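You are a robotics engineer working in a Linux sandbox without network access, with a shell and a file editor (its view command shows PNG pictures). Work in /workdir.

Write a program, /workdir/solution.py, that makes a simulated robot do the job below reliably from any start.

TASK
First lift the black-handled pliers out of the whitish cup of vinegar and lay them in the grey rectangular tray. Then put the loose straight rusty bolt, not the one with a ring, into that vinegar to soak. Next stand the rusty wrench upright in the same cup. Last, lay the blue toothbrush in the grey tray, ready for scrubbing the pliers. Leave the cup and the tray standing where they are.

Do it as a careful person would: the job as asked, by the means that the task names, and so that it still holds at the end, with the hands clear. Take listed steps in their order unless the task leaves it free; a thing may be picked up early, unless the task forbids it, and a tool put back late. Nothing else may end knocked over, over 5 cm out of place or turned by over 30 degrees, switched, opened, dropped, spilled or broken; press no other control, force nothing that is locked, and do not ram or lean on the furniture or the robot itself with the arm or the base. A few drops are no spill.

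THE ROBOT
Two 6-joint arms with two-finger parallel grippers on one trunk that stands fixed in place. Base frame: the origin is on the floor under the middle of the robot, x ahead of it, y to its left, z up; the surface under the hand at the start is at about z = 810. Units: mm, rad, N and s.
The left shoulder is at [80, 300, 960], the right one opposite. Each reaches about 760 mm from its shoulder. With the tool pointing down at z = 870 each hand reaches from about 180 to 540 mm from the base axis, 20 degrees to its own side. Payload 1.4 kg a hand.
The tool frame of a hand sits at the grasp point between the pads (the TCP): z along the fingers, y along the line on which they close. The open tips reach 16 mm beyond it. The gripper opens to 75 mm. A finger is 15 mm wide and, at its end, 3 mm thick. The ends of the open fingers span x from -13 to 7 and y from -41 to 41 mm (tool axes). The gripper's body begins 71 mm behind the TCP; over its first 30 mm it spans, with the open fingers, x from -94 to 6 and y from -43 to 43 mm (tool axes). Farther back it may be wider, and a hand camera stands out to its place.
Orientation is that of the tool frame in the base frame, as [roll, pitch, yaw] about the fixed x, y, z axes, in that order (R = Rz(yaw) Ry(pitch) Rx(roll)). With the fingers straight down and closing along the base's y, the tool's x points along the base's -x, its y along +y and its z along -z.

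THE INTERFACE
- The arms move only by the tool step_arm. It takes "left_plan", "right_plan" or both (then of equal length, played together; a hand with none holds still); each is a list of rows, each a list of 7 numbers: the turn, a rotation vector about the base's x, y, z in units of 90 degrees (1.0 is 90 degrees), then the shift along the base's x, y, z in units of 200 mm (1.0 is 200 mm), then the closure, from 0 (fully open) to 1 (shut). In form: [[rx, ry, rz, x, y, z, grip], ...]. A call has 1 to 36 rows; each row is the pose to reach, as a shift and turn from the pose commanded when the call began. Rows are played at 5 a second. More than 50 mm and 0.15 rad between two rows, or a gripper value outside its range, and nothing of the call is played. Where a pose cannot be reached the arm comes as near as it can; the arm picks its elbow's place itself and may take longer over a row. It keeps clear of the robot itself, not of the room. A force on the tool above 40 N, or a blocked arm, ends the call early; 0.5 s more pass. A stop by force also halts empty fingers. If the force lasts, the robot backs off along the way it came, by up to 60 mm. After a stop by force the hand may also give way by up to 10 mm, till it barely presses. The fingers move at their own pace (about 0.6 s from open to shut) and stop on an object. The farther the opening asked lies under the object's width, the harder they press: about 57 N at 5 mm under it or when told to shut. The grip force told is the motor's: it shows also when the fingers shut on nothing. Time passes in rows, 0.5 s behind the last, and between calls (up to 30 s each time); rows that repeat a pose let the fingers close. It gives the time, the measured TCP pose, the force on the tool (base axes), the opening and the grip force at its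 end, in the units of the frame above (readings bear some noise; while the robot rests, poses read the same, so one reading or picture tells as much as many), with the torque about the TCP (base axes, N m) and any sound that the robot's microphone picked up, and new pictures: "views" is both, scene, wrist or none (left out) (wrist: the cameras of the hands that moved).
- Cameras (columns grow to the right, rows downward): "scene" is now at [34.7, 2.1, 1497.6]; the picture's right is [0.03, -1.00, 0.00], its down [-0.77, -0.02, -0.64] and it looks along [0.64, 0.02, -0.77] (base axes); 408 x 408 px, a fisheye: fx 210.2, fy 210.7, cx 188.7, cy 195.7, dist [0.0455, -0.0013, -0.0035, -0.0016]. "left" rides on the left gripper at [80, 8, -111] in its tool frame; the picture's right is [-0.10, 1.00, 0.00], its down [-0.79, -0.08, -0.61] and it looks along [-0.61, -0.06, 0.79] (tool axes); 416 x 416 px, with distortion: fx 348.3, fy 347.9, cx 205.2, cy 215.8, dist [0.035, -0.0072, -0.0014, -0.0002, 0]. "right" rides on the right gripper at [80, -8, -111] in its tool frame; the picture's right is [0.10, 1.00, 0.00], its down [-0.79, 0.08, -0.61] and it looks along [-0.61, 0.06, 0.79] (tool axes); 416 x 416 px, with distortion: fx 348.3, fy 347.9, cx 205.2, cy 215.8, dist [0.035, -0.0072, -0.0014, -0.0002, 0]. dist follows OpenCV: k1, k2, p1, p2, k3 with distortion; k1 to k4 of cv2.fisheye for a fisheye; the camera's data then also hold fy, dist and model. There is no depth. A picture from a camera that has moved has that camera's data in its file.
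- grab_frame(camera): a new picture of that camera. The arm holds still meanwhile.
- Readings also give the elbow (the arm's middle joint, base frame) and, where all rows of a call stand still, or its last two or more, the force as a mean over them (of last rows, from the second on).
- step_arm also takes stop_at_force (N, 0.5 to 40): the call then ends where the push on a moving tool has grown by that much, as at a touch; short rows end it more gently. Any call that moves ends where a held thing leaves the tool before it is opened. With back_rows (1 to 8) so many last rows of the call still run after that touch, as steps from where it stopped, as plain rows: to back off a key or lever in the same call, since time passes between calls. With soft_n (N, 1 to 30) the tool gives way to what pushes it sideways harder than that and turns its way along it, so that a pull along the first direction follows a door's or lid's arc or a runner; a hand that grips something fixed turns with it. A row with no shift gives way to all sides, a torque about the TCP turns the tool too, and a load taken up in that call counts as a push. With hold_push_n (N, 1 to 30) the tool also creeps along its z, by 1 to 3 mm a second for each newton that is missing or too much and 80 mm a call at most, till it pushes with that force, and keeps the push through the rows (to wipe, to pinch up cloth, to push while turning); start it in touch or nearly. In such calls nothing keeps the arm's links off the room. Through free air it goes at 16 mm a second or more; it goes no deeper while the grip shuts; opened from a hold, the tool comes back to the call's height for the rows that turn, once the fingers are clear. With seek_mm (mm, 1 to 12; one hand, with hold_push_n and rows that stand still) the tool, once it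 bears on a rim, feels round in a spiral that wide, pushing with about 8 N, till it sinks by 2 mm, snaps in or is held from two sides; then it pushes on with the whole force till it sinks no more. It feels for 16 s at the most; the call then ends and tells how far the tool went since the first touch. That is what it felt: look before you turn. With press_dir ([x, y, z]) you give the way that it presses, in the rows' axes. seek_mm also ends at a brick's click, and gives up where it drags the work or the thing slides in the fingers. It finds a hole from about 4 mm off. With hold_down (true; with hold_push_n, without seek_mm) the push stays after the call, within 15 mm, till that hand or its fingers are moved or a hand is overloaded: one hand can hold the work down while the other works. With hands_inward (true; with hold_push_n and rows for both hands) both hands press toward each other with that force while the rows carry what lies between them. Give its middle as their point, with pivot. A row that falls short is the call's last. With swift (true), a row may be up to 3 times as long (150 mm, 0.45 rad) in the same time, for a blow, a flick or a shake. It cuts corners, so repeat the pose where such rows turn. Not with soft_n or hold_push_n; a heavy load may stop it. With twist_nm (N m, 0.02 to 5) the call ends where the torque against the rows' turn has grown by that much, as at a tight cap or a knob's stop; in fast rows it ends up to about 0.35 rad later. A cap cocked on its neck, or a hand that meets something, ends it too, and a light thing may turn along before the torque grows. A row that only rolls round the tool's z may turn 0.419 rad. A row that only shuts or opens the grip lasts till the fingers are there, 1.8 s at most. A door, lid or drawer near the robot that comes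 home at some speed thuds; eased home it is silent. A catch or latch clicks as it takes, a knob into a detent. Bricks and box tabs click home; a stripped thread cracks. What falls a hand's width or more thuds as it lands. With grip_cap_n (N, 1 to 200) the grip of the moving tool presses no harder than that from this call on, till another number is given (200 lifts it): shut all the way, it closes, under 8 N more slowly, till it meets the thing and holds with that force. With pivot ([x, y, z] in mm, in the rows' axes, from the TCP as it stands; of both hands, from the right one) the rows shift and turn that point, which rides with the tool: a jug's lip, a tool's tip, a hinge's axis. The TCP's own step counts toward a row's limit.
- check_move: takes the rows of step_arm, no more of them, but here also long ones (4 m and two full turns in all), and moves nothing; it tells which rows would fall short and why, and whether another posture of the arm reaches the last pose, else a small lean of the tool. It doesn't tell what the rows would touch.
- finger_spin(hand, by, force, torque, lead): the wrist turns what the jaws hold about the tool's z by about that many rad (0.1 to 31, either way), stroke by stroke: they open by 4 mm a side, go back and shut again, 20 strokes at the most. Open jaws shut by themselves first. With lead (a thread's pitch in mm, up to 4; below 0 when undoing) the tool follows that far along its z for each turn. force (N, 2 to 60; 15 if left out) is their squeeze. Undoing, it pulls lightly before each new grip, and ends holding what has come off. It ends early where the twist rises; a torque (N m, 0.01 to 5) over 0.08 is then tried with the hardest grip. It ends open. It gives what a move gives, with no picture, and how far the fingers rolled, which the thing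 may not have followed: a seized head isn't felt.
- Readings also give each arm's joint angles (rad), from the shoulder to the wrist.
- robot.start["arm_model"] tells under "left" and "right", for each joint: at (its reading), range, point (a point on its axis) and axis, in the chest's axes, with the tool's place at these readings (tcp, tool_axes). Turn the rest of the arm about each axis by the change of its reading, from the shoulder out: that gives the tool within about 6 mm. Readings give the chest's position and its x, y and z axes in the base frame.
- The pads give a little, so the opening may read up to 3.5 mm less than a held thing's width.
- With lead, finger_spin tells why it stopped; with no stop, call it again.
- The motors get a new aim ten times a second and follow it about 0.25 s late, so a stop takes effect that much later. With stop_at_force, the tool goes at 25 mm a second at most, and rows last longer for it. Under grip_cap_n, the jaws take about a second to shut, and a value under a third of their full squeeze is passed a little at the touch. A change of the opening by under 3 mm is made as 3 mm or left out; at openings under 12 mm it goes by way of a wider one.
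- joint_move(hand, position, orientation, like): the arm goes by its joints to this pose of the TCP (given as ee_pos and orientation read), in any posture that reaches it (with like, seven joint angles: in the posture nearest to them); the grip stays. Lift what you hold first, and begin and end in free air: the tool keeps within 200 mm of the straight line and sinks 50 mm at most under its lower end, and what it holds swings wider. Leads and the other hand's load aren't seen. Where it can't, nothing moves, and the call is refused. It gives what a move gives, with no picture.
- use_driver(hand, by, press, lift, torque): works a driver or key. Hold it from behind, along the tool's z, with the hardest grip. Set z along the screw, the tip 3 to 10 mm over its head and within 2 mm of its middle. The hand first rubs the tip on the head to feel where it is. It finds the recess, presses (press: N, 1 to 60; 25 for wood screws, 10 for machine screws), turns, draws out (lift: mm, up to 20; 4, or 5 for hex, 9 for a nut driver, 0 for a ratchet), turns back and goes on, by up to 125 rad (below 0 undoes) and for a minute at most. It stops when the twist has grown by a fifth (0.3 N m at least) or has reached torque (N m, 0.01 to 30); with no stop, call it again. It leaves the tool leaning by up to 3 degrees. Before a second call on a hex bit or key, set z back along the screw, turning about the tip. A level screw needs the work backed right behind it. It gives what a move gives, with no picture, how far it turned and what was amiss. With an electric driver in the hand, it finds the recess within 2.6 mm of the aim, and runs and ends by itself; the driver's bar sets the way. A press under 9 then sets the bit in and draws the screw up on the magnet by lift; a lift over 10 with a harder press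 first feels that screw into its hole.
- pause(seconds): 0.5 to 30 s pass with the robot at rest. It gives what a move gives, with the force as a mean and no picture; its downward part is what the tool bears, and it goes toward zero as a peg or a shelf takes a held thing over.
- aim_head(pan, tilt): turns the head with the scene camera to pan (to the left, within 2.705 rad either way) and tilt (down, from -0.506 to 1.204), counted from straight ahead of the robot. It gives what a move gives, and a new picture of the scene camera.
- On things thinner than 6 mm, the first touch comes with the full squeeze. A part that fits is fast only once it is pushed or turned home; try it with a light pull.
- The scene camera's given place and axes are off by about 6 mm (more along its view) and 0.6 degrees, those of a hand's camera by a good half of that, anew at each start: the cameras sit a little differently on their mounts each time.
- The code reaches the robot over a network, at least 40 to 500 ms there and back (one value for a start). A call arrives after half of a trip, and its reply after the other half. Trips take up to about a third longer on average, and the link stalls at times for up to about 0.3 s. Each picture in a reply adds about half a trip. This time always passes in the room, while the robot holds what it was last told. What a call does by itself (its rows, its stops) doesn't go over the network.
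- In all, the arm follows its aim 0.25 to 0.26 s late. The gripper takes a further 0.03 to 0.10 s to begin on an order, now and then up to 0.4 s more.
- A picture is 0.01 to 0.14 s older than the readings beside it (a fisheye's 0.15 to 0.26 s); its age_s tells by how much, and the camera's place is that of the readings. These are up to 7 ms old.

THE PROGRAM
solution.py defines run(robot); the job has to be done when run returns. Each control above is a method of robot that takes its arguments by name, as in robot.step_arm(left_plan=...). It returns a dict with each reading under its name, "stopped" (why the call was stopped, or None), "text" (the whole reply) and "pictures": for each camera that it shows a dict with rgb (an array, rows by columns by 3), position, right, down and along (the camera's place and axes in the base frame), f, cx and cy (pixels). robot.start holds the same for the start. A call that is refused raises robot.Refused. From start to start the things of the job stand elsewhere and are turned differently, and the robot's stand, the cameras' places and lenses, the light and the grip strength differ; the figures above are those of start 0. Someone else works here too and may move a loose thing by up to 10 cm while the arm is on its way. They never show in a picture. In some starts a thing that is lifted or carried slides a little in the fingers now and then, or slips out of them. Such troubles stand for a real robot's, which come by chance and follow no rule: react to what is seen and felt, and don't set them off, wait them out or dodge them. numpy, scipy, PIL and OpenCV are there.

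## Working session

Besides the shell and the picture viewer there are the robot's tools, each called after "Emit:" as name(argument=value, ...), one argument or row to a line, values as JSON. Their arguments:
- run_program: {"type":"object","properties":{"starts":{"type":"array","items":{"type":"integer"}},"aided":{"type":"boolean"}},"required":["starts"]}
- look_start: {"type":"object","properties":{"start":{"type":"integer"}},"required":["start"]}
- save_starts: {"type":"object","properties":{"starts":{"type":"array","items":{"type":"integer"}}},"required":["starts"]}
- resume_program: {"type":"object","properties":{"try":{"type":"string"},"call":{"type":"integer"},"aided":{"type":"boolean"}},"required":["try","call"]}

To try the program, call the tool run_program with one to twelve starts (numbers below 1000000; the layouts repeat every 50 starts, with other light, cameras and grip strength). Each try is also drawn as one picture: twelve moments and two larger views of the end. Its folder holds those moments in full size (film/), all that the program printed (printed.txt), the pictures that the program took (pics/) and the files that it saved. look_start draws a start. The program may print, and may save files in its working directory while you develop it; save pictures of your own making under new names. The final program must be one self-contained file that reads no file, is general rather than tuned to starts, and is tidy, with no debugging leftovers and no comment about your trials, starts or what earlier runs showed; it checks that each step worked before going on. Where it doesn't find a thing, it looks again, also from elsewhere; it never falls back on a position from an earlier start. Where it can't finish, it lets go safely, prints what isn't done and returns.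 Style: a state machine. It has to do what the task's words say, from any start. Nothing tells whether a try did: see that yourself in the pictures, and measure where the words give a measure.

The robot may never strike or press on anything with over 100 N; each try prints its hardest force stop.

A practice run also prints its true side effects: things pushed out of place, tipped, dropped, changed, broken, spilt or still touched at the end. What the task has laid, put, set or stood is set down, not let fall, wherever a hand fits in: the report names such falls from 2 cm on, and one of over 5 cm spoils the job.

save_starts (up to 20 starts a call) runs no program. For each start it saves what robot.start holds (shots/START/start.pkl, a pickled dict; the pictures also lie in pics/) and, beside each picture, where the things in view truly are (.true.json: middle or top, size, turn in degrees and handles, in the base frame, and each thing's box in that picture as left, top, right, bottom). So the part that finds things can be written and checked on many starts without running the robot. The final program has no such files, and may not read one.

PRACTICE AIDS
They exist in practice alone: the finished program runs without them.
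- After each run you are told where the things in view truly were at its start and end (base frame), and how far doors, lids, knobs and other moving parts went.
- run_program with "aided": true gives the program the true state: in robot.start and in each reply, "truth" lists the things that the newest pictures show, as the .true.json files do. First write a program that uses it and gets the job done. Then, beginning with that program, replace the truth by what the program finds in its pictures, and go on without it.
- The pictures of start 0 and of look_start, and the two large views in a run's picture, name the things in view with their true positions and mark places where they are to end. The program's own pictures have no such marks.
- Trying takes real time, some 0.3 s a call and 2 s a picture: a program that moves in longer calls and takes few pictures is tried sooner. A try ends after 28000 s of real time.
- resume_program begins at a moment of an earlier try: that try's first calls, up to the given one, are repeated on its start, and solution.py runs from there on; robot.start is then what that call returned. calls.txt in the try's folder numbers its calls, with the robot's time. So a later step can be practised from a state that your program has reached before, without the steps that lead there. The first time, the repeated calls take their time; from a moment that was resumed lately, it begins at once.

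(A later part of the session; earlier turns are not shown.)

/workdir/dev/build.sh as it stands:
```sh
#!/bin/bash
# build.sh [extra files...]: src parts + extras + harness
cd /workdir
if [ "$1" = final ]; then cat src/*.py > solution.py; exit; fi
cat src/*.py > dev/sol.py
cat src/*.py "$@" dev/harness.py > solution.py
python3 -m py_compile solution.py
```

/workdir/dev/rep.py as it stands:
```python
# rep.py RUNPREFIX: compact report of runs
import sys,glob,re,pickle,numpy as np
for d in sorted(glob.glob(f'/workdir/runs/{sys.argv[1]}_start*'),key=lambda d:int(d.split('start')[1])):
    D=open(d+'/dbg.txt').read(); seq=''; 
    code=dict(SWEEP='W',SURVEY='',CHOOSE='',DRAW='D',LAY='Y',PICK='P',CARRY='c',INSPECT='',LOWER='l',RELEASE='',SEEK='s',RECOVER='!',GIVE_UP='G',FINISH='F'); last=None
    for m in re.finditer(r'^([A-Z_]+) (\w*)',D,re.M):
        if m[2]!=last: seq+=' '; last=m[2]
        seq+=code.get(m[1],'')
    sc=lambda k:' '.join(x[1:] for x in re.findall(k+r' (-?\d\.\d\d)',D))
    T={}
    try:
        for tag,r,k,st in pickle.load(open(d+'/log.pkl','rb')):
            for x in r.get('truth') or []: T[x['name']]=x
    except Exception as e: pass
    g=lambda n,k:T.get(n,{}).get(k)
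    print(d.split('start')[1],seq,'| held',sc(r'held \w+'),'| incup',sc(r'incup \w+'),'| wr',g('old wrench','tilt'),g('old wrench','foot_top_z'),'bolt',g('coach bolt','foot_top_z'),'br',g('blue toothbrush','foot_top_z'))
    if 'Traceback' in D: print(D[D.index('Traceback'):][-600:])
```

```bash
cd /workdir && dev/build.sh && wc -l solution.py && cat src/10_geometry.py src/20_camera.py src/25_hand.py src/30_arm.py
```

```text
1930 solution.py
import itertools
import math
from contextlib import suppress
from dataclasses import dataclass
from enum import Enum, auto

import cv2
import numpy as np
from scipy.ndimage import maximum_filter
from scipy.optimize import least_squares
from scipy.spatial.distance import cdist
from scipy.spatial.transform import Rotation

# ---------------------------------------------------------------- geometry
# Lengths are mm and angles rad. Most functions take stacks of arguments.

DEG = math.pi / 180
TABLE = 810.0
TABLE_LOW, TABLE_HIGH = np.array([280.0, -600.0]), np.array([850.0, 560.0])   # the part within reach
SIDES = ("left", "right")
EY, EZ = np.eye(3)[1:]
RANDOM = np.random.default_rng(0)


class Trouble(Exception):
    """A step did not work out; the state machine decides what follows."""


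def norm(v):
    return np.linalg.norm(v, axis=-1)


def unit(v):
    return v / np.maximum(norm(v), 1e-9)[..., None]


def wrap(angle):
    return (angle + math.pi) % (2 * math.pi) - math.pi


def vec(x, y, z):
    return np.stack(np.broadcast_arrays(x, y, z), -1).astype(float)


def heading(angle):
    return vec(np.cos(angle), np.sin(angle), 0.0)


def about(axis, angle):
    """Rotation matrices about coordinate axis 0, 1 or 2."""
    i, j = (axis + 1) % 3, (axis + 2) % 3
    R = np.zeros(np.shape(angle) + (3, 3))
    R[..., axis, axis] = 1
    R[..., i, i] = R[..., j, j] = np.cos(angle)
    R[..., j, i] = np.sin(angle)
    R[..., i, j] = -np.sin(angle)
    return R


def turn(rotvec):
    rotvec = np.array(rotvec, float)
    return Rotation.from_rotvec(rotvec.reshape(-1, 3)).as_matrix().reshape(rotvec.shape + (3,))


def turn_of(R):
    return Rotation.from_matrix(R.reshape(-1, 3, 3)).as_rotvec().reshape(R.shape[:-1])


def flipped(R):
    return np.swapaxes(R, -1, -2)


def apply(R, v):
    return (R @ np.asarray(v, float)[..., None])[..., 0]


def grid(*axes):
    """Every combination of the given values, as one flat array per axis."""
    return [a.ravel() for a in np.meshgrid(*[np.asarray(a, float) for a in axes], indexing="ij")]


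def minimise(cost, bounds, size=160, rounds=10):
    """Evolves random parameters within bounds. Returns the least cost and its parameters."""
    low, high = np.array(bounds, float).T
    trials = RANDOM.uniform(low, high, (4 * size, len(low)))
    costs = cost(*trials.T)
    for _ in range(rounds):
        best = np.argsort(costs)[:size // 8]
        a, b, c = trials[RANDOM.choice(best, (3, size))]
        new = np.clip(a + 0.6 * (b - c) + RANDOM.normal(0, 0.015, a.shape) * (high - low), low, high)
        trials, costs = np.vstack([trials[best], new]), np.r_[costs[best], cost(*new.T)]
    return costs.min(), trials[costs.argmin()]


@dataclass
class Pose:
    """A frame, or a stack of frames: its origin p and its axes, the columns of R."""
    p: np.ndarray
    R: np.ndarray

    def __post_init__(self):
        shape = np.broadcast_shapes(np.shape(self.p)[:-1], self.R.shape[:-2])
        self.p = np.broadcast_to(np.asarray(self.p, float), shape + (3,))
        self.R = np.broadcast_to(self.R, shape + (3, 3))

    def __matmul__(self, other):
        return Pose(self.p + apply(self.R, other.p), self.R @ other.R)

    def __getitem__(self, index):
        return Pose(self.p[index], self.R[index])

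    def inverse(self):
        return Pose(-apply(flipped(self.R), self.p), flipped(self.R))

    def shifted(self, by):
        return Pose(self.p + by, self.R)

    def carry(self, points):
        """Points (n, 3) given in this frame, as (..., n, 3) in the outer one."""
        return self.p[..., None, :] + points @ flipped(self.R)

    def towards(self, other, share):
        share = np.asarray(share, float)[..., None]
        swing = turn_of(other.R @ flipped(self.R))
        return Pose(self.p + (other.p - self.p) * share, turn(swing * share) @ self.R)

    @property
    def yaw(self):
        return np.arctan2(self.R[..., 1, 0], self.R[..., 0, 0])


def lying(x, y, yaw, z=TABLE):
    return Pose(vec(x, y, z), about(2, yaw))


def backed(tool, distance):
    return tool.shifted(apply(tool.R, vec(0, 0, -distance)))


def raised(pose, height):
    return pose.shifted(vec(0, 0, height))


def tool_axes(azimuth, tilt, roll=0.0):
    """Fingers tilted from straight down towards the azimuth, then rolled."""
    return about(2, azimuth) @ about(1, math.pi - np.asarray(tilt)) @ about(2, roll)


# -------------------------------------------------------------- kinematics
# The joints are: swivel, shoulder, elbow, wrist pitch, wrist yaw, roll.

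FOOT = {"left": vec(60, 300, 960), "right": vec(60, -300, 960)}
SHOULDER, UPPER_ARM, FOREARM, ELBOW_SET, WRIST = 20.0, 264.0, 252.2, 0.2404, 73.1
WRIST_TO_TCP = vec(44.0, 0, 167.3)
JOINT_LOW = np.array([-2.4, -1.45, ELBOW_SET + 0.2, -1.49, -1.49, -2.02])
JOINT_HIGH = np.array([2.4, 2.0, 2.95, 1.49, 1.49, 2.02])


def chain(side, q):
    """The tool pose, and the places of shoulder, elbow, wrist pitch and wrist centre."""
    swivel = about(2, q[..., 0])
    bend = q[..., 1] + q[..., 2]
    pitch = swivel @ about(1, bend + q[..., 3])
    shoulder = FOOT[side] + SHOULDER * swivel[..., 0]
    elbow = shoulder + UPPER_ARM * (swivel @ about(1, q[..., 1]))[..., 2]
    wrist = elbow + FOREARM * (swivel @ about(1, bend - ELBOW_SET))[..., 2]
    centre = wrist + WRIST * pitch[..., 2]
    R = pitch @ about(0, q[..., 4]) @ about(2, q[..., 5])
    return Pose(centre + R @ WRIST_TO_TCP, R), np.stack([shoulder, elbow, wrist, centre], -2)


def forward(side, q):
    return chain(side, q)[0]


def inverse(side, pose):
    """The joints for a tool pose. One out of reach comes back with an overstretched elbow."""
    centre = pose.p - pose.R @ WRIST_TO_TCP - FOOT[side]
    swivel = np.arctan2(centre[..., 1], centre[..., 0])
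    M = about(2, -swivel) @ pose.R
    pitch = np.arctan2(M[..., 0, 2], M[..., 2, 2]) % (2 * math.pi)
    out = norm(centre[..., :2]) - SHOULDER - WRIST * np.sin(pitch)
    up = centre[..., 2] - WRIST * np.cos(pitch)
    cosine = (out ** 2 + up ** 2 - UPPER_ARM ** 2 - FOREARM ** 2) / (2 * UPPER_ARM * FOREARM)
    bend = np.arccos(np.clip(cosine, -1, 1))
    shoulder = np.arctan2(out, up) - np.arctan2(FOREARM * np.sin(bend),
                                                UPPER_ARM + FOREARM * np.cos(bend))
    beyond = np.maximum(cosine - 1, 0)
    return np.stack([swivel, shoulder, bend + ELBOW_SET - beyond, pitch - shoulder - bend - ELBOW_SET,
                     -np.arcsin(np.clip(M[..., 1, 2], -1, 1)),
                     np.arctan2(M[..., 1, 0], M[..., 1, 1])], -1)


def bearing(side, point):
    """The direction in which an arm reaches for a point."""
    d = point - FOOT[side]
    return np.arctan2(d[..., 1], d[..., 0])


# ----------------------------------------------------------------- cameras

def sample(image, uv):
    """Bilinear samples of a float image at pixels (..., 2); 0 outside it."""
    flat = np.asarray(uv, np.float32).reshape(-1, 2)
    padded = np.zeros((len(flat) // 1024 + 1, 1024, 2), np.float32)
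    padded.reshape(-1, 2)[:len(flat)] = flat
    values = cv2.remap(image, padded, None, cv2.INTER_LINEAR)
    return values.reshape((-1,) + image.shape[2:])[:len(flat)].reshape(uv.shape[:-1] + image.shape[2:])


def blur(image, sigma):
    return cv2.GaussianBlur(image, (0, 0), sigma)


class View:
    """A hand camera's picture, with its lens and its pose (x right, y down, z along)."""

    def __init__(self, name, picture):
        self.name = name
        self.rgb = np.asarray(picture["rgb"], np.float32)
        self.focal = np.array([picture["f"], picture.get("fy", picture["f"])])
        self.centre = np.array([picture["cx"], picture["cy"]])
        self.dist = np.zeros(5)
        given = picture.get("dist", ())
        self.dist[:len(given)] = given
        axes = np.array([picture["right"], picture["down"], picture["along"]], float).T
        self.told = self.pose = Pose(picture["position"], turn(turn_of(axes)))
        self.motors = self.trail = None
        self.free = np.ones(self.rgb.shape[:2], np.float32)
        self.blurred = {}

    def tones(self, softness):
        """The logarithm of the picture, blurred to the given softness."""
        if softness not in self.blurred:
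            self.blurred[softness] = blur(np.log(self.rgb + 8), 0.7 * softness)
        return self.blurred[softness]

    def pixels(self, local):
        xy, k = local[..., :2] / np.maximum(local[..., 2:], 1e-3), self.dist
        r2 = np.minimum((xy ** 2).sum(-1, keepdims=True), 2.0)
        bent = xy * (1 + r2 * (k[0] + r2 * (k[1] + r2 * k[4])))
        slant = k[[3, 2]]
        bent += 2 * np.clip(xy @ slant, -0.01, 0.01)[..., None] * xy + r2 * slant
        return bent * self.focal + self.centre

    def project(self, points):
        return self.pixels((points - self.pose.p) @ self.pose.R)

    def local_rays(self, uv):
        K = np.array([[self.focal[0], 0, self.centre[0]], [0, self.focal[1], self.centre[1]], [0, 0, 1]])
        xy = cv2.undistortPoints(np.asarray(uv, float).reshape(-1, 1, 2), K, self.dist)
        return unit(vec(xy[:, 0, 0], xy[:, 0, 1], 1.0))

    def sees(self, points):
        """Whether points fall into the part of the picture that the gripper leaves free."""
        return sample(self.free, self.project(points)) > 0.99


class Chart:
    """A level rectangle as a raster, with x down the rows and y along them."""

    def __init__(self, low, high, step, z=TABLE):
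        self.low, self.step = np.array(low[:2], float), step
        x, y = (np.arange(low[i], high[i], step) for i in (0, 1))
        self.points = vec(x[:, None], y[None, :], z)

    def place(self, column, row):
        return vec(self.low[0] + row * self.step, self.low[1] + column * self.step, self.points[0, 0, 2])


def hit_table(origin, rays):
    return origin + rays * ((TABLE - origin[..., 2]) / rays[..., 2])[..., None]


# ---------------------------------------------------------------- the hand

FULL_OPENING = 75.0
# A finger, from its end to its root: z, the x of its back edge, its thickness.
FINGER = np.array([(16, -4.5, 2.4), (0, -13, 4.6), (-11, -21, 7), (-18, -28, 10),
                   (-38, -47, 18), (-49, -68, 21), (-58, -92, 24)])
FINGER_FRONT = 6.5
FINGER_APEX = vec(6.5, 39.6, 16.0)     # of an open finger, as its camera sees it


def finger_corners(opening, sign):
    """The corners of a finger's cross-sections, (sections, 4, 3), in the tool frame."""
    z, back, thickness = FINGER.T[:, :, None]
    x = np.hstack([back, back, 0 * z + FINGER_FRONT, 0 * z + FINGER_FRONT])
    return vec(x, sign * (opening / 2 + thickness * [0, 0.6, 1, 0]), z)


def box_points(low, high, step):
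    """Points on the faces of a box."""
    points = vec(*grid(*[np.linspace(a, b, math.ceil((b - a) / step) + 1) for a, b in zip(low, high)]))
    return points[(np.isclose(points, low) | np.isclose(points, high)).any(-1)]


def mask_hand(view, tool, opening, margin=4):
    """Marks what the gripper at this tool pose hides from its own camera."""
    solids = [box_points((-94, -60, -100), (6, 60, -62), 200)]
    for sign in (1, -1):
        corners = finger_corners(opening, sign)
        solids += [corners[i:i + 2].reshape(-1, 3) for i in range(len(corners) - 1)]
    hidden = np.zeros(view.free.shape, np.uint8)
    for solid in solids:
        outline = cv2.convexHull(view.project(tool.carry(solid)).astype(np.int32))
        cv2.fillConvexPoly(hidden, outline, 1)
        cv2.polylines(hidden, [outline], True, 1, 2 * margin)
    view.free = 1 - hidden.astype(np.float32)


def finger_points(opening):
    """Points along the edges of both fingers, from the ends to the roots."""
    z = np.arange(16, -57, -6.0)
    back, thickness = (np.interp(-z, -FINGER[:, 0], FINGER[:, i]) for i in (1, 2))
    edges = [(FINGER_FRONT, 0), (FINGER_FRONT, thickness), (back, 0.6 * thickness)]
    return np.stack([vec(x, sign * (opening / 2 + y), z) for x, y in edges for sign in (1, -1)], 1).reshape(-1, 3)


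def balls(points, radius):
    return np.c_[points, np.broadcast_to(radius, len(points))]


# The gripper's body, its motor, and the camera on its bracket.
PALM = np.vstack([balls(box_points((-84, -36, -92), (-4, 36, -70), 20), 11),
                  balls(vec(-44, 0, [-115, -140, -167]), 33),
                  balls(vec([5, 25, 45, 62], 0, -123), 9),
                  balls(vec(83, [-10, 10], -122), 17)])


# -------------------------------------------------------------------- arms

STIFFNESS = np.array([80, 80, 80, 10, 10, 10]) * 1e3       # N mm per rad
FRICTION = np.array([0.15, 0.6, 0.4, 0.3, 0.27, 0.27]) * DEG  # how far each joint trails its command
PLAY = np.array([0.15, 0.06, 0.04, 0.0, 0.11, 0.04]) * DEG   # how far each link trails its motor
FLEX = np.array([0, 0.1, 0.11, 0.47, 0, 0]) * DEG            # per N m of the arm's own weight
LEVER = np.array([550, 550, 400, 240, 170, 60])             # rough mm at the fingers per rad
SPEED = {"fast": 34.0, "carry": 24.0, "slow": 9.0}          # mm per row


def weight_torque(q):
    """What the arm's own weight does to each joint, in N m."""
    bend = q[..., 1] + q[..., 2]
    wrist = 1.46 * np.sin(bend + q[..., 3])
    elbow = wrist + 5.2 * np.sin(bend - ELBOW_SET)
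    return np.stack([0 * bend, elbow + 8.3 * np.sin(q[..., 1]), elbow, wrist, 0 * bend, 0 * bend], -1)


class Arm:
    """One arm, moved in true joint angles: the motors' readings plus their calibrated errors."""

    def __init__(self, rig, side):
        self.rig, self.side = rig, side
        self.offset, self.base = np.zeros(6), Pose(np.zeros(3), np.eye(3))
        self.lens = View(side, rig.reply["pictures"][side])
        self.mount = self.told_mount = self.read_pose().inverse() @ self.lens.told
        mask_hand(self.lens, self.read_pose(), FULL_OPENING, margin=14)
        self.command = self.motors
        self.trail = np.zeros(6)      # the way each joint moved last
        self.trim = np.zeros(6)       # sag that the load model does not explain
        self.closure = 0.0
        self.held = None              # the item in the fingers
        self.hold = None              # its pose in the tool frame

    def read_pose(self):
        reply = self.rig.reply
        return Pose(reply[f"{self.side}_ee_pos"],
                    Rotation.from_euler("xyz", reply[f"{self.side}_orientation"]).as_matrix())

    def bias(self, q, trail=0.0):
        """How far the true joint angles lie beyond the readings."""
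        return self.offset + FLEX * weight_torque(q) - PLAY * trail

    @property
    def motors(self):
        return inverse(self.side, self.read_pose())

    @property
    def joints(self):
        motors = self.motors
        return motors + self.bias(motors, self.trail)

    def tool(self, q):
        return self.base @ forward(self.side, q)

    def solve(self, pose):
        return inverse(self.side, self.base.inverse() @ pose)

    @property
    def pose(self):
        return self.tool(self.joints)

    @property
    def opening(self):
        return self.rig.reply[f"{self.side}_opening"]

    @property
    def is_empty(self):
        return self.opening < 2.5

    def slack(self, q):
        """How far the joints are from their limits; below 0 they cannot be reached."""
        motors = q - self.bias(q)
        margin = np.minimum(motors - JOINT_LOW, JOINT_HIGH - motors)
        margin[..., 2] = np.minimum(margin[..., 2], q[..., 2] - JOINT_LOW[2])
        return margin.min(-1)

    def sag(self, q):
        """The extra command that carries the load."""
        height = forward(self.side, q).p[..., None, 2]
        rise = forward(self.side, q[..., None, :] + 1e-4 * np.eye(6)).p[..., 2] - height
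        return (self.held.weight if self.held else 0) * rise / 1e-4 / STIFFNESS

    def send(self, commands):
        """Plays motor commands, one per row. Raises Trouble if the robot stops them or cuts them short."""
        while len(commands):
            rows, commands = commands[:36], commands[36:]
            start, poses = forward(self.side, self.command), forward(self.side, rows)
            plan = np.c_[turn_of(poses.R @ start.R.T) / (90 * DEG), (poses.p - start.p) / 200,
                         np.full(len(rows), self.closure)]
            reply = self.rig.call("step_arm", **{f"{self.side}_plan": plan.tolist()})
            self.command = rows[-1]
            if reply["stopped"]:
                self.start_afresh()
                raise Trouble(f"the {self.side} arm {reply['stopped']}")
            if "out of reach" in reply["text"]:    # the robot's own commanded pose is unknown now: set it
                self.start_afresh()
                self.rig.call("joint_move", hand=self.side, position=reply[f"{self.side}_ee_pos"],
                              orientation=reply[f"{self.side}_orientation"], like=reply[f"{self.side}_joint angles"])
                if np.abs((rows[-1] - self.command) * LEVER).max() > 15:
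                    raise Trouble(f"the {self.side} arm fell short")
            if self.held and self.is_empty:
                raise Trouble(f"the {self.held.name} slipped out")

    def start_afresh(self):
        self.command, self.trail, self.trim = self.motors, np.zeros(6), np.zeros(6)

    def strides(self, path):
        """The length of each step of a joint path, a turn counting as much as a row allows."""
        poses = forward(self.side, path)
        return np.maximum(norm(np.diff(poses.p, axis=0)), 330 * norm(turn_of(poses.R[1:] @ flipped(poses.R[:-1]))))

    def spaced(self, path, step):
        """A joint path cut into steps of at most so many mm, slower at both ends."""
        length = np.r_[0, np.cumsum(self.strides(path) + 1e-6)]
        count = math.ceil(length[-1] / step) + 1
        shares = np.minimum(1, 0.5 * np.minimum(np.arange(count) + 1, count - np.arange(count)))
        marks = np.cumsum(shares) / shares.sum() * length[-1]
        return np.stack([np.interp(marks, length, path[:, j]) for j in range(6)], -1)

    def follow(self, path, speed="carry"):
        """Moves along a joint path, making up for the load and the joints' friction."""
        here = self.joints
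        path = self.spaced(np.vstack([here, path]), SPEED[speed])
        trails = []
        for move in np.diff(np.vstack([here, path]), axis=0):
            self.trail = np.clip(self.trail + np.clip(move * LEVER / 0.7, -1, 1), -1, 1)
            trails.append(self.trail)
        trails = np.array(trails)
        self.ease_into(path - self.bias(path, trails) + self.sag(path) + self.trim + FRICTION * trails)

    def ease_into(self, commands):
        """Sends commands, with rows put in wherever a step would be too long."""
        commands = np.vstack([self.command, np.clip(commands, JOINT_LOW - 0.035, JOINT_HIGH + 0.035)])
        while len(long := np.flatnonzero(self.strides(commands) > 46)):
            commands = np.insert(commands, long + 1, (commands[long] + commands[long + 1]) / 2, axis=0)
        self.send(commands[1:])

    def settle(self, goal, within=2.0, tries=4):
        """Corrects the command until the fingers rest at the goal pose."""
        q = self.solve(goal)
        for _ in range(tries):
            if norm(self.pose.p - goal.p) <= within:
                break
            before, error = self.motors, q - self.joints
            error[np.abs(error) * LEVER < within / 2] = 0
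            push, lag = np.sign(error), self.command - before - self.sag(q) - self.trim
            breakaway = np.clip(FRICTION - push * lag, 0.1 * FRICTION, 2 * FRICTION)
            self.ease_into(np.array([self.command + 0.8 * error + push * breakaway] * 2))
            self.trail = np.clip(self.trail + (self.motors - before) / (0.15 * DEG), -1, 1)
            if self.held:
                self.trim = np.clip(self.trim + 0.4 * error, -1.5 * DEG, 1.5 * DEG)

    def relax(self):
        """Commands the arm to where it is, so that it neither presses nor springs when it lets go."""
        self.trim = np.zeros(6)
        self.ease_into(self.motors[None])

    def line(self, goal):
        """The joint path that takes the tool straight to a pose."""
        start = self.pose
        span = max(norm(goal.p - start.p), 200 * norm(turn_of(goal.R @ start.R.T)))
        return self.solve(start.towards(goal, np.linspace(0, 1, int(span / 5) + 2)))

    def glide(self, goal, speed="slow"):
        path = self.line(goal)
        if self.slack(path[1:]).min() < -0.12:
            raise Trouble(f"the {self.side} arm cannot go straight there")
        self.follow(path, speed)

    def grip(self, opening, rows=4):
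        """Moves the fingers, with a second call if pressing on something ends the first."""
        self.closure = float(np.clip(1 - opening / FULL_OPENING, 0, 1))
        with suppress(Trouble):
            return self.send(np.array([self.command] * rows))
        self.send(np.array([self.command] * rows))

    def camera_pose(self, motors, trail):
        return self.tool(motors + self.bias(motors, trail)) @ self.mount

    def links(self, q):
        """Balls that fill the upper arm, the forearm and the wrist."""
        knots = chain(self.side, q)[1] @ self.base.R.T + self.base.p
        share = np.linspace(0.2, 1, 5)[:, None]
        centres = np.concatenate([knots[..., i, None, :] * (1 - share) + knots[..., i + 1, None, :] * share
                                  for i in range(3)], -2)
        return centres, np.full(centres.shape[-2], 40.0)

    def look(self):
        view = View(self.side, self.rig.robot.grab_frame(camera=self.side)["pictures"][self.side])
        view.motors, view.trail = inverse(self.side, view.told @ self.told_mount.inverse()), self.trail
        view.pose = self.camera_pose(view.motors, view.trail)
        mask_hand(view, view.pose @ self.mount.inverse(), self.opening)
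        return view


class Rig:
    """The robot: its arms and its latest readings."""

    def __init__(self, robot):
        self.robot, self.reply = robot, robot.start
        self.arms = {side: Arm(self, side) for side in SIDES}

    def call(self, control, **arguments):
        try:
            self.reply = getattr(self.robot, control)(**arguments)
        except self.robot.Refused as refusal:
            raise Trouble(f"a move was refused: {refusal}") from None
        return self.reply

    def other(self, arm):
        return next(a for a in self.arms.values() if a is not arm)
```

Emit:
run_program(
  starts=[22,23,24,25,26,27],
  aided=true,
)

```text
start 22: the program ran to its end; ended at 435 s after 156 calls; force stops 0; side effects: none; picture: runs/020_start22/film.png
truly, at the start (base frame, mm): long-nose pliers middle [495.0, 104.0, 889.0], turned -155.0 degrees; soaking tray middle [505.0, -205.0, 832.0], turned -97.0 degrees; coach bolt middle [335.0, -102.0, 822.0], turned 156.0 degrees; fish print cup middle [484.0, 110.0, 877.0], turned -90.0 degrees; old wrench middle [348.0, 73.0, 814.0], turned -65.0 degrees; blue toothbrush middle [386.0, -317.0, 818.0], turned -97.0 degrees; eye bolt middle [524.0, 400.0, 814.0], turned -60.0 degrees; pliers handle middle [486.0, 128.0, 893.0], turned to -0.0 degrees (shut 0.0, open 42.0); hinge middle [537.0, 526.0, 813.0], turned -15.0 degrees; green toothbrush middle [590.0, -550.0, 818.0], turned -70.0 degrees; rinse cup middle [714.0, -200.0, 877.0], turned -60.0 degrees; kitchen timer middle [734.0, 590.0, 827.0], turned -70.0 degrees
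truly, at the end (base frame, mm): long-nose pliers middle [534.0, -214.0, 819.0], turned -92.0 degrees; soaking tray middle [505.0, -205.0, 832.0], turned -97.0 degrees; fish print cup middle [484.0, 110.0, 877.0], turned -91.0 degrees; old wrench middle [516.0, 104.0, 899.0], turned -23.0 degrees; blue toothbrush middle [487.0, -207.0, 822.0], turned 93.0 degrees; hinge middle [537.0, 526.0, 813.0], turned -15.0 degrees; eye bolt middle [524.0, 400.0, 814.0], turned -60.0 degrees; green toothbrush middle [590.0, -550.0, 818.0], turned -70.0 degrees; pliers handle middle [509.0, -208.0, 819.0], turned to -0.0 degrees (shut 0.0, open 42.0)
truly, parts that move: pliers handle turns from 0 (shut) to 42 (open) degrees: -0 at the start, -0 to -0 on the way, -0 at the end; dial turns from 0 (shut) to 355 (open) degrees: 0 at the start, 0 to 0 on the way, 0 at the end
Done: the pliers into the tray.
Done: the bolt into the cup.
Done: the wrench into the cup.
Done: the toothbrush into the tray.

start 23: the program ran to its end; ended at 414 s after 160 calls; force stops 0; side effects: none; picture: runs/020_start23/film.png
truly, at the start (base frame, mm): long-nose pliers middle [530.0, 154.0, 889.0], turned -155.0 degrees; soaking tray middle [552.0, -103.0, 832.0], turned -1.0 degrees; coach bolt middle [361.0, 12.0, 822.0], turned 178.0 degrees; fish print cup middle [519.0, 160.0, 877.0], turned -90.0 degrees; old wrench middle [360.0, 133.0, 814.0], turned 111.0 degrees; blue toothbrush middle [512.0, -296.0, 818.0], turned 109.0 degrees; pliers handle middle [521.0, 178.0, 893.0], turned to -0.0 degrees (shut 0.0, open 42.0); green toothbrush middle [590.0, -500.0, 818.0], turned -70.0 degrees; hinge middle [572.0, 576.0, 813.0], turned -15.0 degrees; rinse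 cup middle [749.0, -150.0, 877.0], turned -60.0 degrees
truly, at the end (base frame, mm): long-nose pliers middle [530.0, -102.0, 819.0], turned 178.0 degrees; soaking tray middle [552.0, -106.0, 832.0], turned 0.0 degrees; fish print cup middle [520.0, 160.0, 877.0], turned -91.0 degrees; old wrench middle [485.0, 170.0, 900.0], turned -20.0 degrees; blue toothbrush middle [538.0, -139.0, 822.0], turned 174.0 degrees; eye bolt middle [559.0, 450.0, 814.0], turned -60.0 degrees; hinge middle [572.0, 576.0, 813.0], turned -15.0 degrees; green toothbrush middle [590.0, -500.0, 818.0], turned -70.0 degrees
truly, parts that move: pliers handle turns from 0 (shut) to 42 (open) degrees: -0 at the start, -0 to -0 on the way, 0 at the end; dial turns from 0 (shut) to 355 (open) degrees: 0 at the start, 0 to 0 on the way, 0 at the end
Done: the pliers into the tray.
Done: the bolt into the cup.
Done: the wrench into the cup.
Done: the toothbrush into the tray.

start 24: the program ran to its end; ended at 503 s after 170 calls; force stops 0; side effects: none; picture: runs/020_start24/film.png
truly, at the start (base frame, mm): long-nose pliers middle [641.0, 204.0, 889.0], turned -155.0 degrees; soaking tray middle [682.0, -44.0, 832.0], turned -96.0 degrees; coach bolt middle [378.0, 56.0, 822.0], turned -58.0 degrees; fish print cup middle [630.0, 210.0, 877.0], turned -90.0 degrees; old wrench middle [436.0, 199.0, 814.0], turned -147.0 degrees; soak cup top [630.0, 210.0, 814.0], turned -90.0 degrees; blue toothbrush middle [514.0, -316.0, 818.0], turned 146.0 degrees; pliers handle middle [632.0, 228.0, 893.0], turned to -0.0 degrees (shut 0.0, open 42.0)
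truly, at the end (base frame, mm): long-nose pliers middle [706.0, -70.0, 819.0], turned -91.0 degrees; soaking tray middle [680.0, -43.0, 832.0], turned -96.0 degrees; fish print cup middle [629.0, 210.0, 877.0], turned -90.0 degrees; old wrench middle [595.0, 201.0, 899.0], turned 39.0 degrees; soak cup top [629.0, 210.0, 814.0], turned -90.0 degrees; blue toothbrush middle [653.0, -46.0, 822.0], turned -91.0 degrees; green toothbrush middle [640.0, -500.0, 818.0], turned -70.0 degrees
truly, parts that move: pliers handle turns from 0 (shut) to 42 (open) degrees: -0 at the start, -0 to -0 on the way, 0 at the end
Done: the pliers into the tray.
Done: the bolt into the cup.
Done: the wrench into the cup.
Done: the toothbrush into the tray.

start 25: the program ran to its end; ended at 470 s after 166 calls; force stops 0; side effects: none; picture: runs/020_start25/film.png
truly, at the start (base frame, mm): long-nose pliers middle [591.0, 72.0, 889.0], turned -155.0 degrees; soaking tray middle [608.0, -156.0, 832.0], turned 114.0 degrees; coach bolt middle [384.0, -177.0, 822.0], turned -45.0 degrees; fish print cup middle [580.0, 78.0, 877.0], turned -90.0 degrees; old wrench middle [469.0, 239.0, 814.0], turned 93.0 degrees; blue toothbrush middle [391.0, -342.0, 818.0], turned 101.0 degrees; pliers handle middle [582.0, 96.0, 893.0], turned to -0.0 degrees (shut 0.0, open 42.0); green toothbrush middle [590.0, -550.0, 818.0], turned -70.0 degrees; hinge middle [633.0, 494.0, 813.0], turned -15.0 degrees; plain cup middle [800.0, 418.0, 877.0], turned -90.0 degrees; rinse cup middle [810.0, -232.0, 877.0], turned -60.0 degrees
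truly, at the end (base frame, mm): long-nose pliers middle [602.0, -138.0, 819.0], turned 113.0 degrees; soaking tray middle [608.0, -156.0, 832.0], turned 114.0 degrees; fish print cup middle [580.0, 78.0, 877.0], turned -90.0 degrees; old wrench middle [605.0, 58.0, 899.0], turned 144.0 degrees; soak cup top [580.0, 78.0, 814.0], turned -90.0 degrees; blue toothbrush middle [581.0, -154.0, 822.0], turned -78.0 degrees; green toothbrush middle [590.0, -550.0, 818.0], turned -70.0 degrees; hinge middle [633.0, 494.0, 813.0], turned -15.0 degrees; eye bolt middle [620.0, 368.0, 814.0], turned -60.0 degrees
truly, parts that move: pliers handle turns from 0 (shut) to 42 (open) degrees: -0 at the start, -0 to -0 on the way, -0 at the end
Done: the pliers into the tray.
Done: the bolt into the cup.
Done: the wrench into the cup.
Trouble in CARRY: the right arm stopped in row 15 (right hand): the held thing left the tool; the commanded pose is now the measured one.
Done: the toothbrush into the tray.

start 26: the program ran to its end; ended at 466 s after 185 calls; force stops 0; side effects: none; picture: runs/020_start26/film.png
truly, at the start (base frame, mm): long-nose pliers middle [591.0, 59.0, 889.0], turned -155.0 degrees; soaking tray middle [563.0, -214.0, 832.0], turned 82.0 degrees; coach bolt middle [448.0, -23.0, 822.0], turned 59.0 degrees; fish print cup middle [580.0, 65.0, 877.0], turned -90.0 degrees; old wrench middle [529.0, 224.0, 814.0], turned -91.0 degrees; blue toothbrush middle [369.0, -314.0, 818.0], turned -160.0 degrees; eye bolt middle [620.0, 355.0, 814.0], turned -60.0 degrees; pliers handle middle [582.0, 83.0, 893.0], turned to -0.0 degrees (shut 0.0, open 42.0); green toothbrush middle [590.0, -550.0, 818.0], turned -70.0 degrees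; dry leaf scrap middle [727.0, 225.0, 811.0], turned -90.0 degrees; rinse cup middle [810.0, -245.0, 877.0], turned -60.0 degrees; plain cup middle [800.0, 405.0, 877.0], turned -90.0 degrees
truly, at the end (base frame, mm): long-nose pliers middle [591.0, -227.0, 819.0], turned -91.0 degrees; soaking tray middle [560.0, -214.0, 832.0], turned 82.0 degrees; fish print cup middle [580.0, 65.0, 877.0], turned -90.0 degrees; old wrench middle [547.0, 75.0, 899.0], turned -22.0 degrees; blue toothbrush middle [544.0, -223.0, 822.0], turned 93.0 degrees; green toothbrush middle [590.0, -550.0, 818.0], turned -70.0 degrees
truly, parts that move: pliers handle turns from 0 (shut) to 42 (open) degrees: -0 at the start, -0 to -0 on the way, -0 at the end; dial turns from 0 (shut) to 355 (open) degrees: 0 at the start, 0 to 0 on the way, 0 at the end
Done: the pliers into the tray.
Trouble in PICK: the fingers closed to 0 mm on the bolt.
Done: the bolt into the cup.
Done: the wrench into the cup.
Done: the toothbrush into the tray.

start 27: the program ran to its end; ended at 627 s after 234 calls; force stops 0; side effects: none; picture: runs/020_start27/film.png
truly, at the start (base frame, mm): long-nose pliers middle [472.0, 54.0, 889.0], turned -155.0 degrees; soaking tray middle [501.0, -159.0, 832.0], turned 97.0 degrees; coach bolt middle [312.0, -214.0, 821.0], turned -163.0 degrees; fish print cup middle [461.0, 60.0, 877.0], turned -90.0 degrees; old wrench middle [348.0, 153.0, 814.0], turned 114.0 degrees; blue toothbrush middle [350.0, -457.0, 818.0], turned -81.0 degrees; eye bolt middle [501.0, 350.0, 814.0], turned -60.0 degrees; hinge middle [514.0, 476.0, 813.0], turned -15.0 degrees; pliers handle middle [463.0, 78.0, 893.0], turned to -0.0 degrees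 (shut 0.0, open 42.0); rinse cup middle [691.0, -250.0, 877.0], turned -60.0 degrees; plain cup middle [681.0, 400.0, 877.0], turned -90.0 degrees
truly, at the end (base frame, mm): long-nose pliers middle [530.0, -158.0, 819.0], turned -73.0 degrees; soaking tray middle [501.0, -159.0, 832.0], turned 97.0 degrees; fish print cup middle [462.0, 60.0, 877.0], turned -90.0 degrees; old wrench middle [495.0, 69.0, 899.0], turned -163.0 degrees; blue toothbrush middle [475.0, -171.0, 822.0], turned 107.0 degrees; hinge middle [514.0, 476.0, 813.0], turned -15.0 degrees; eye bolt middle [501.0, 350.0, 814.0], turned -60.0 degrees; green toothbrush middle [590.0, -600.0, 818.0], turned -70.0 degrees
truly, parts that move: pliers handle turns from 0 (shut) to 42 (open) degrees: -0 at the start, -0 to -0 on the way, -0 at the end; dial turns from 0 (shut) to 355 (open) degrees: 0 at the start, 0 to 0 on the way, 0 at the end
Done: the pliers into the tray.
Trouble in PICK: the left arm fell short.
Done: the bolt into the cup.
Trouble in PICK: the left arm stopped in row 7 (left hand): the held thing left the tool; the commanded pose is now the measured one.
Done: the wrench into the cup.
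Done: the toothbrush into the tray.
```

```bash
cd /workdir/dev && OMP_NUM_THREADS=1 python3 rep.py 020 | cut -c1-700
```

```text
22  WDYsPcls Pccls Pcls Pcls F | held .78 .82 .81 .72 .71 | incup .57 .79 | wr 80 [812.0, 986.0] bolt [810.0, 898.0] br [814.0, 831.0]
23  WDYsPcls Pccls Pcls Pcls F | held .80 .84 .84 .71 .60 | incup .40 .76 | wr 97 [813.0, 986.0] bolt [809.0, 900.0] br [813.0, 832.0]
24  WDYsPcls PsPccls Pcls Pccls F | held .52 .87 .87 .77 .59 .59 | incup .66 .72 | wr 98 [812.0, 986.0] bolt [808.0, 897.0] br [813.0, 832.0]
25  WDYsPcls Pcls Pccls Pc!sPcls F | held .63 .88 .71 .73 .66 | incup .56 .75 | wr 80 [812.0, 985.0] bolt [809.0, 899.0] br [814.0, 831.0]
26  WDYsPcls P!sPccls Pccls Pcls F | held .76 .87 .87 .72 .74 .68 | incup .66 .75 | wr 98 [813.0, 986.0] bolt [809.0, 894.0] br [814.0, 831.0]
27  WDYsPcls P!sPccls P!sPcclsPccls Pcls F | held .69 .90 .89 .66 .77 .79 .76 .65 | incup .58 .78 | wr 82 [813.0, 986.0] bolt [808.0, 897.0] br [814.0, 831.0]
```

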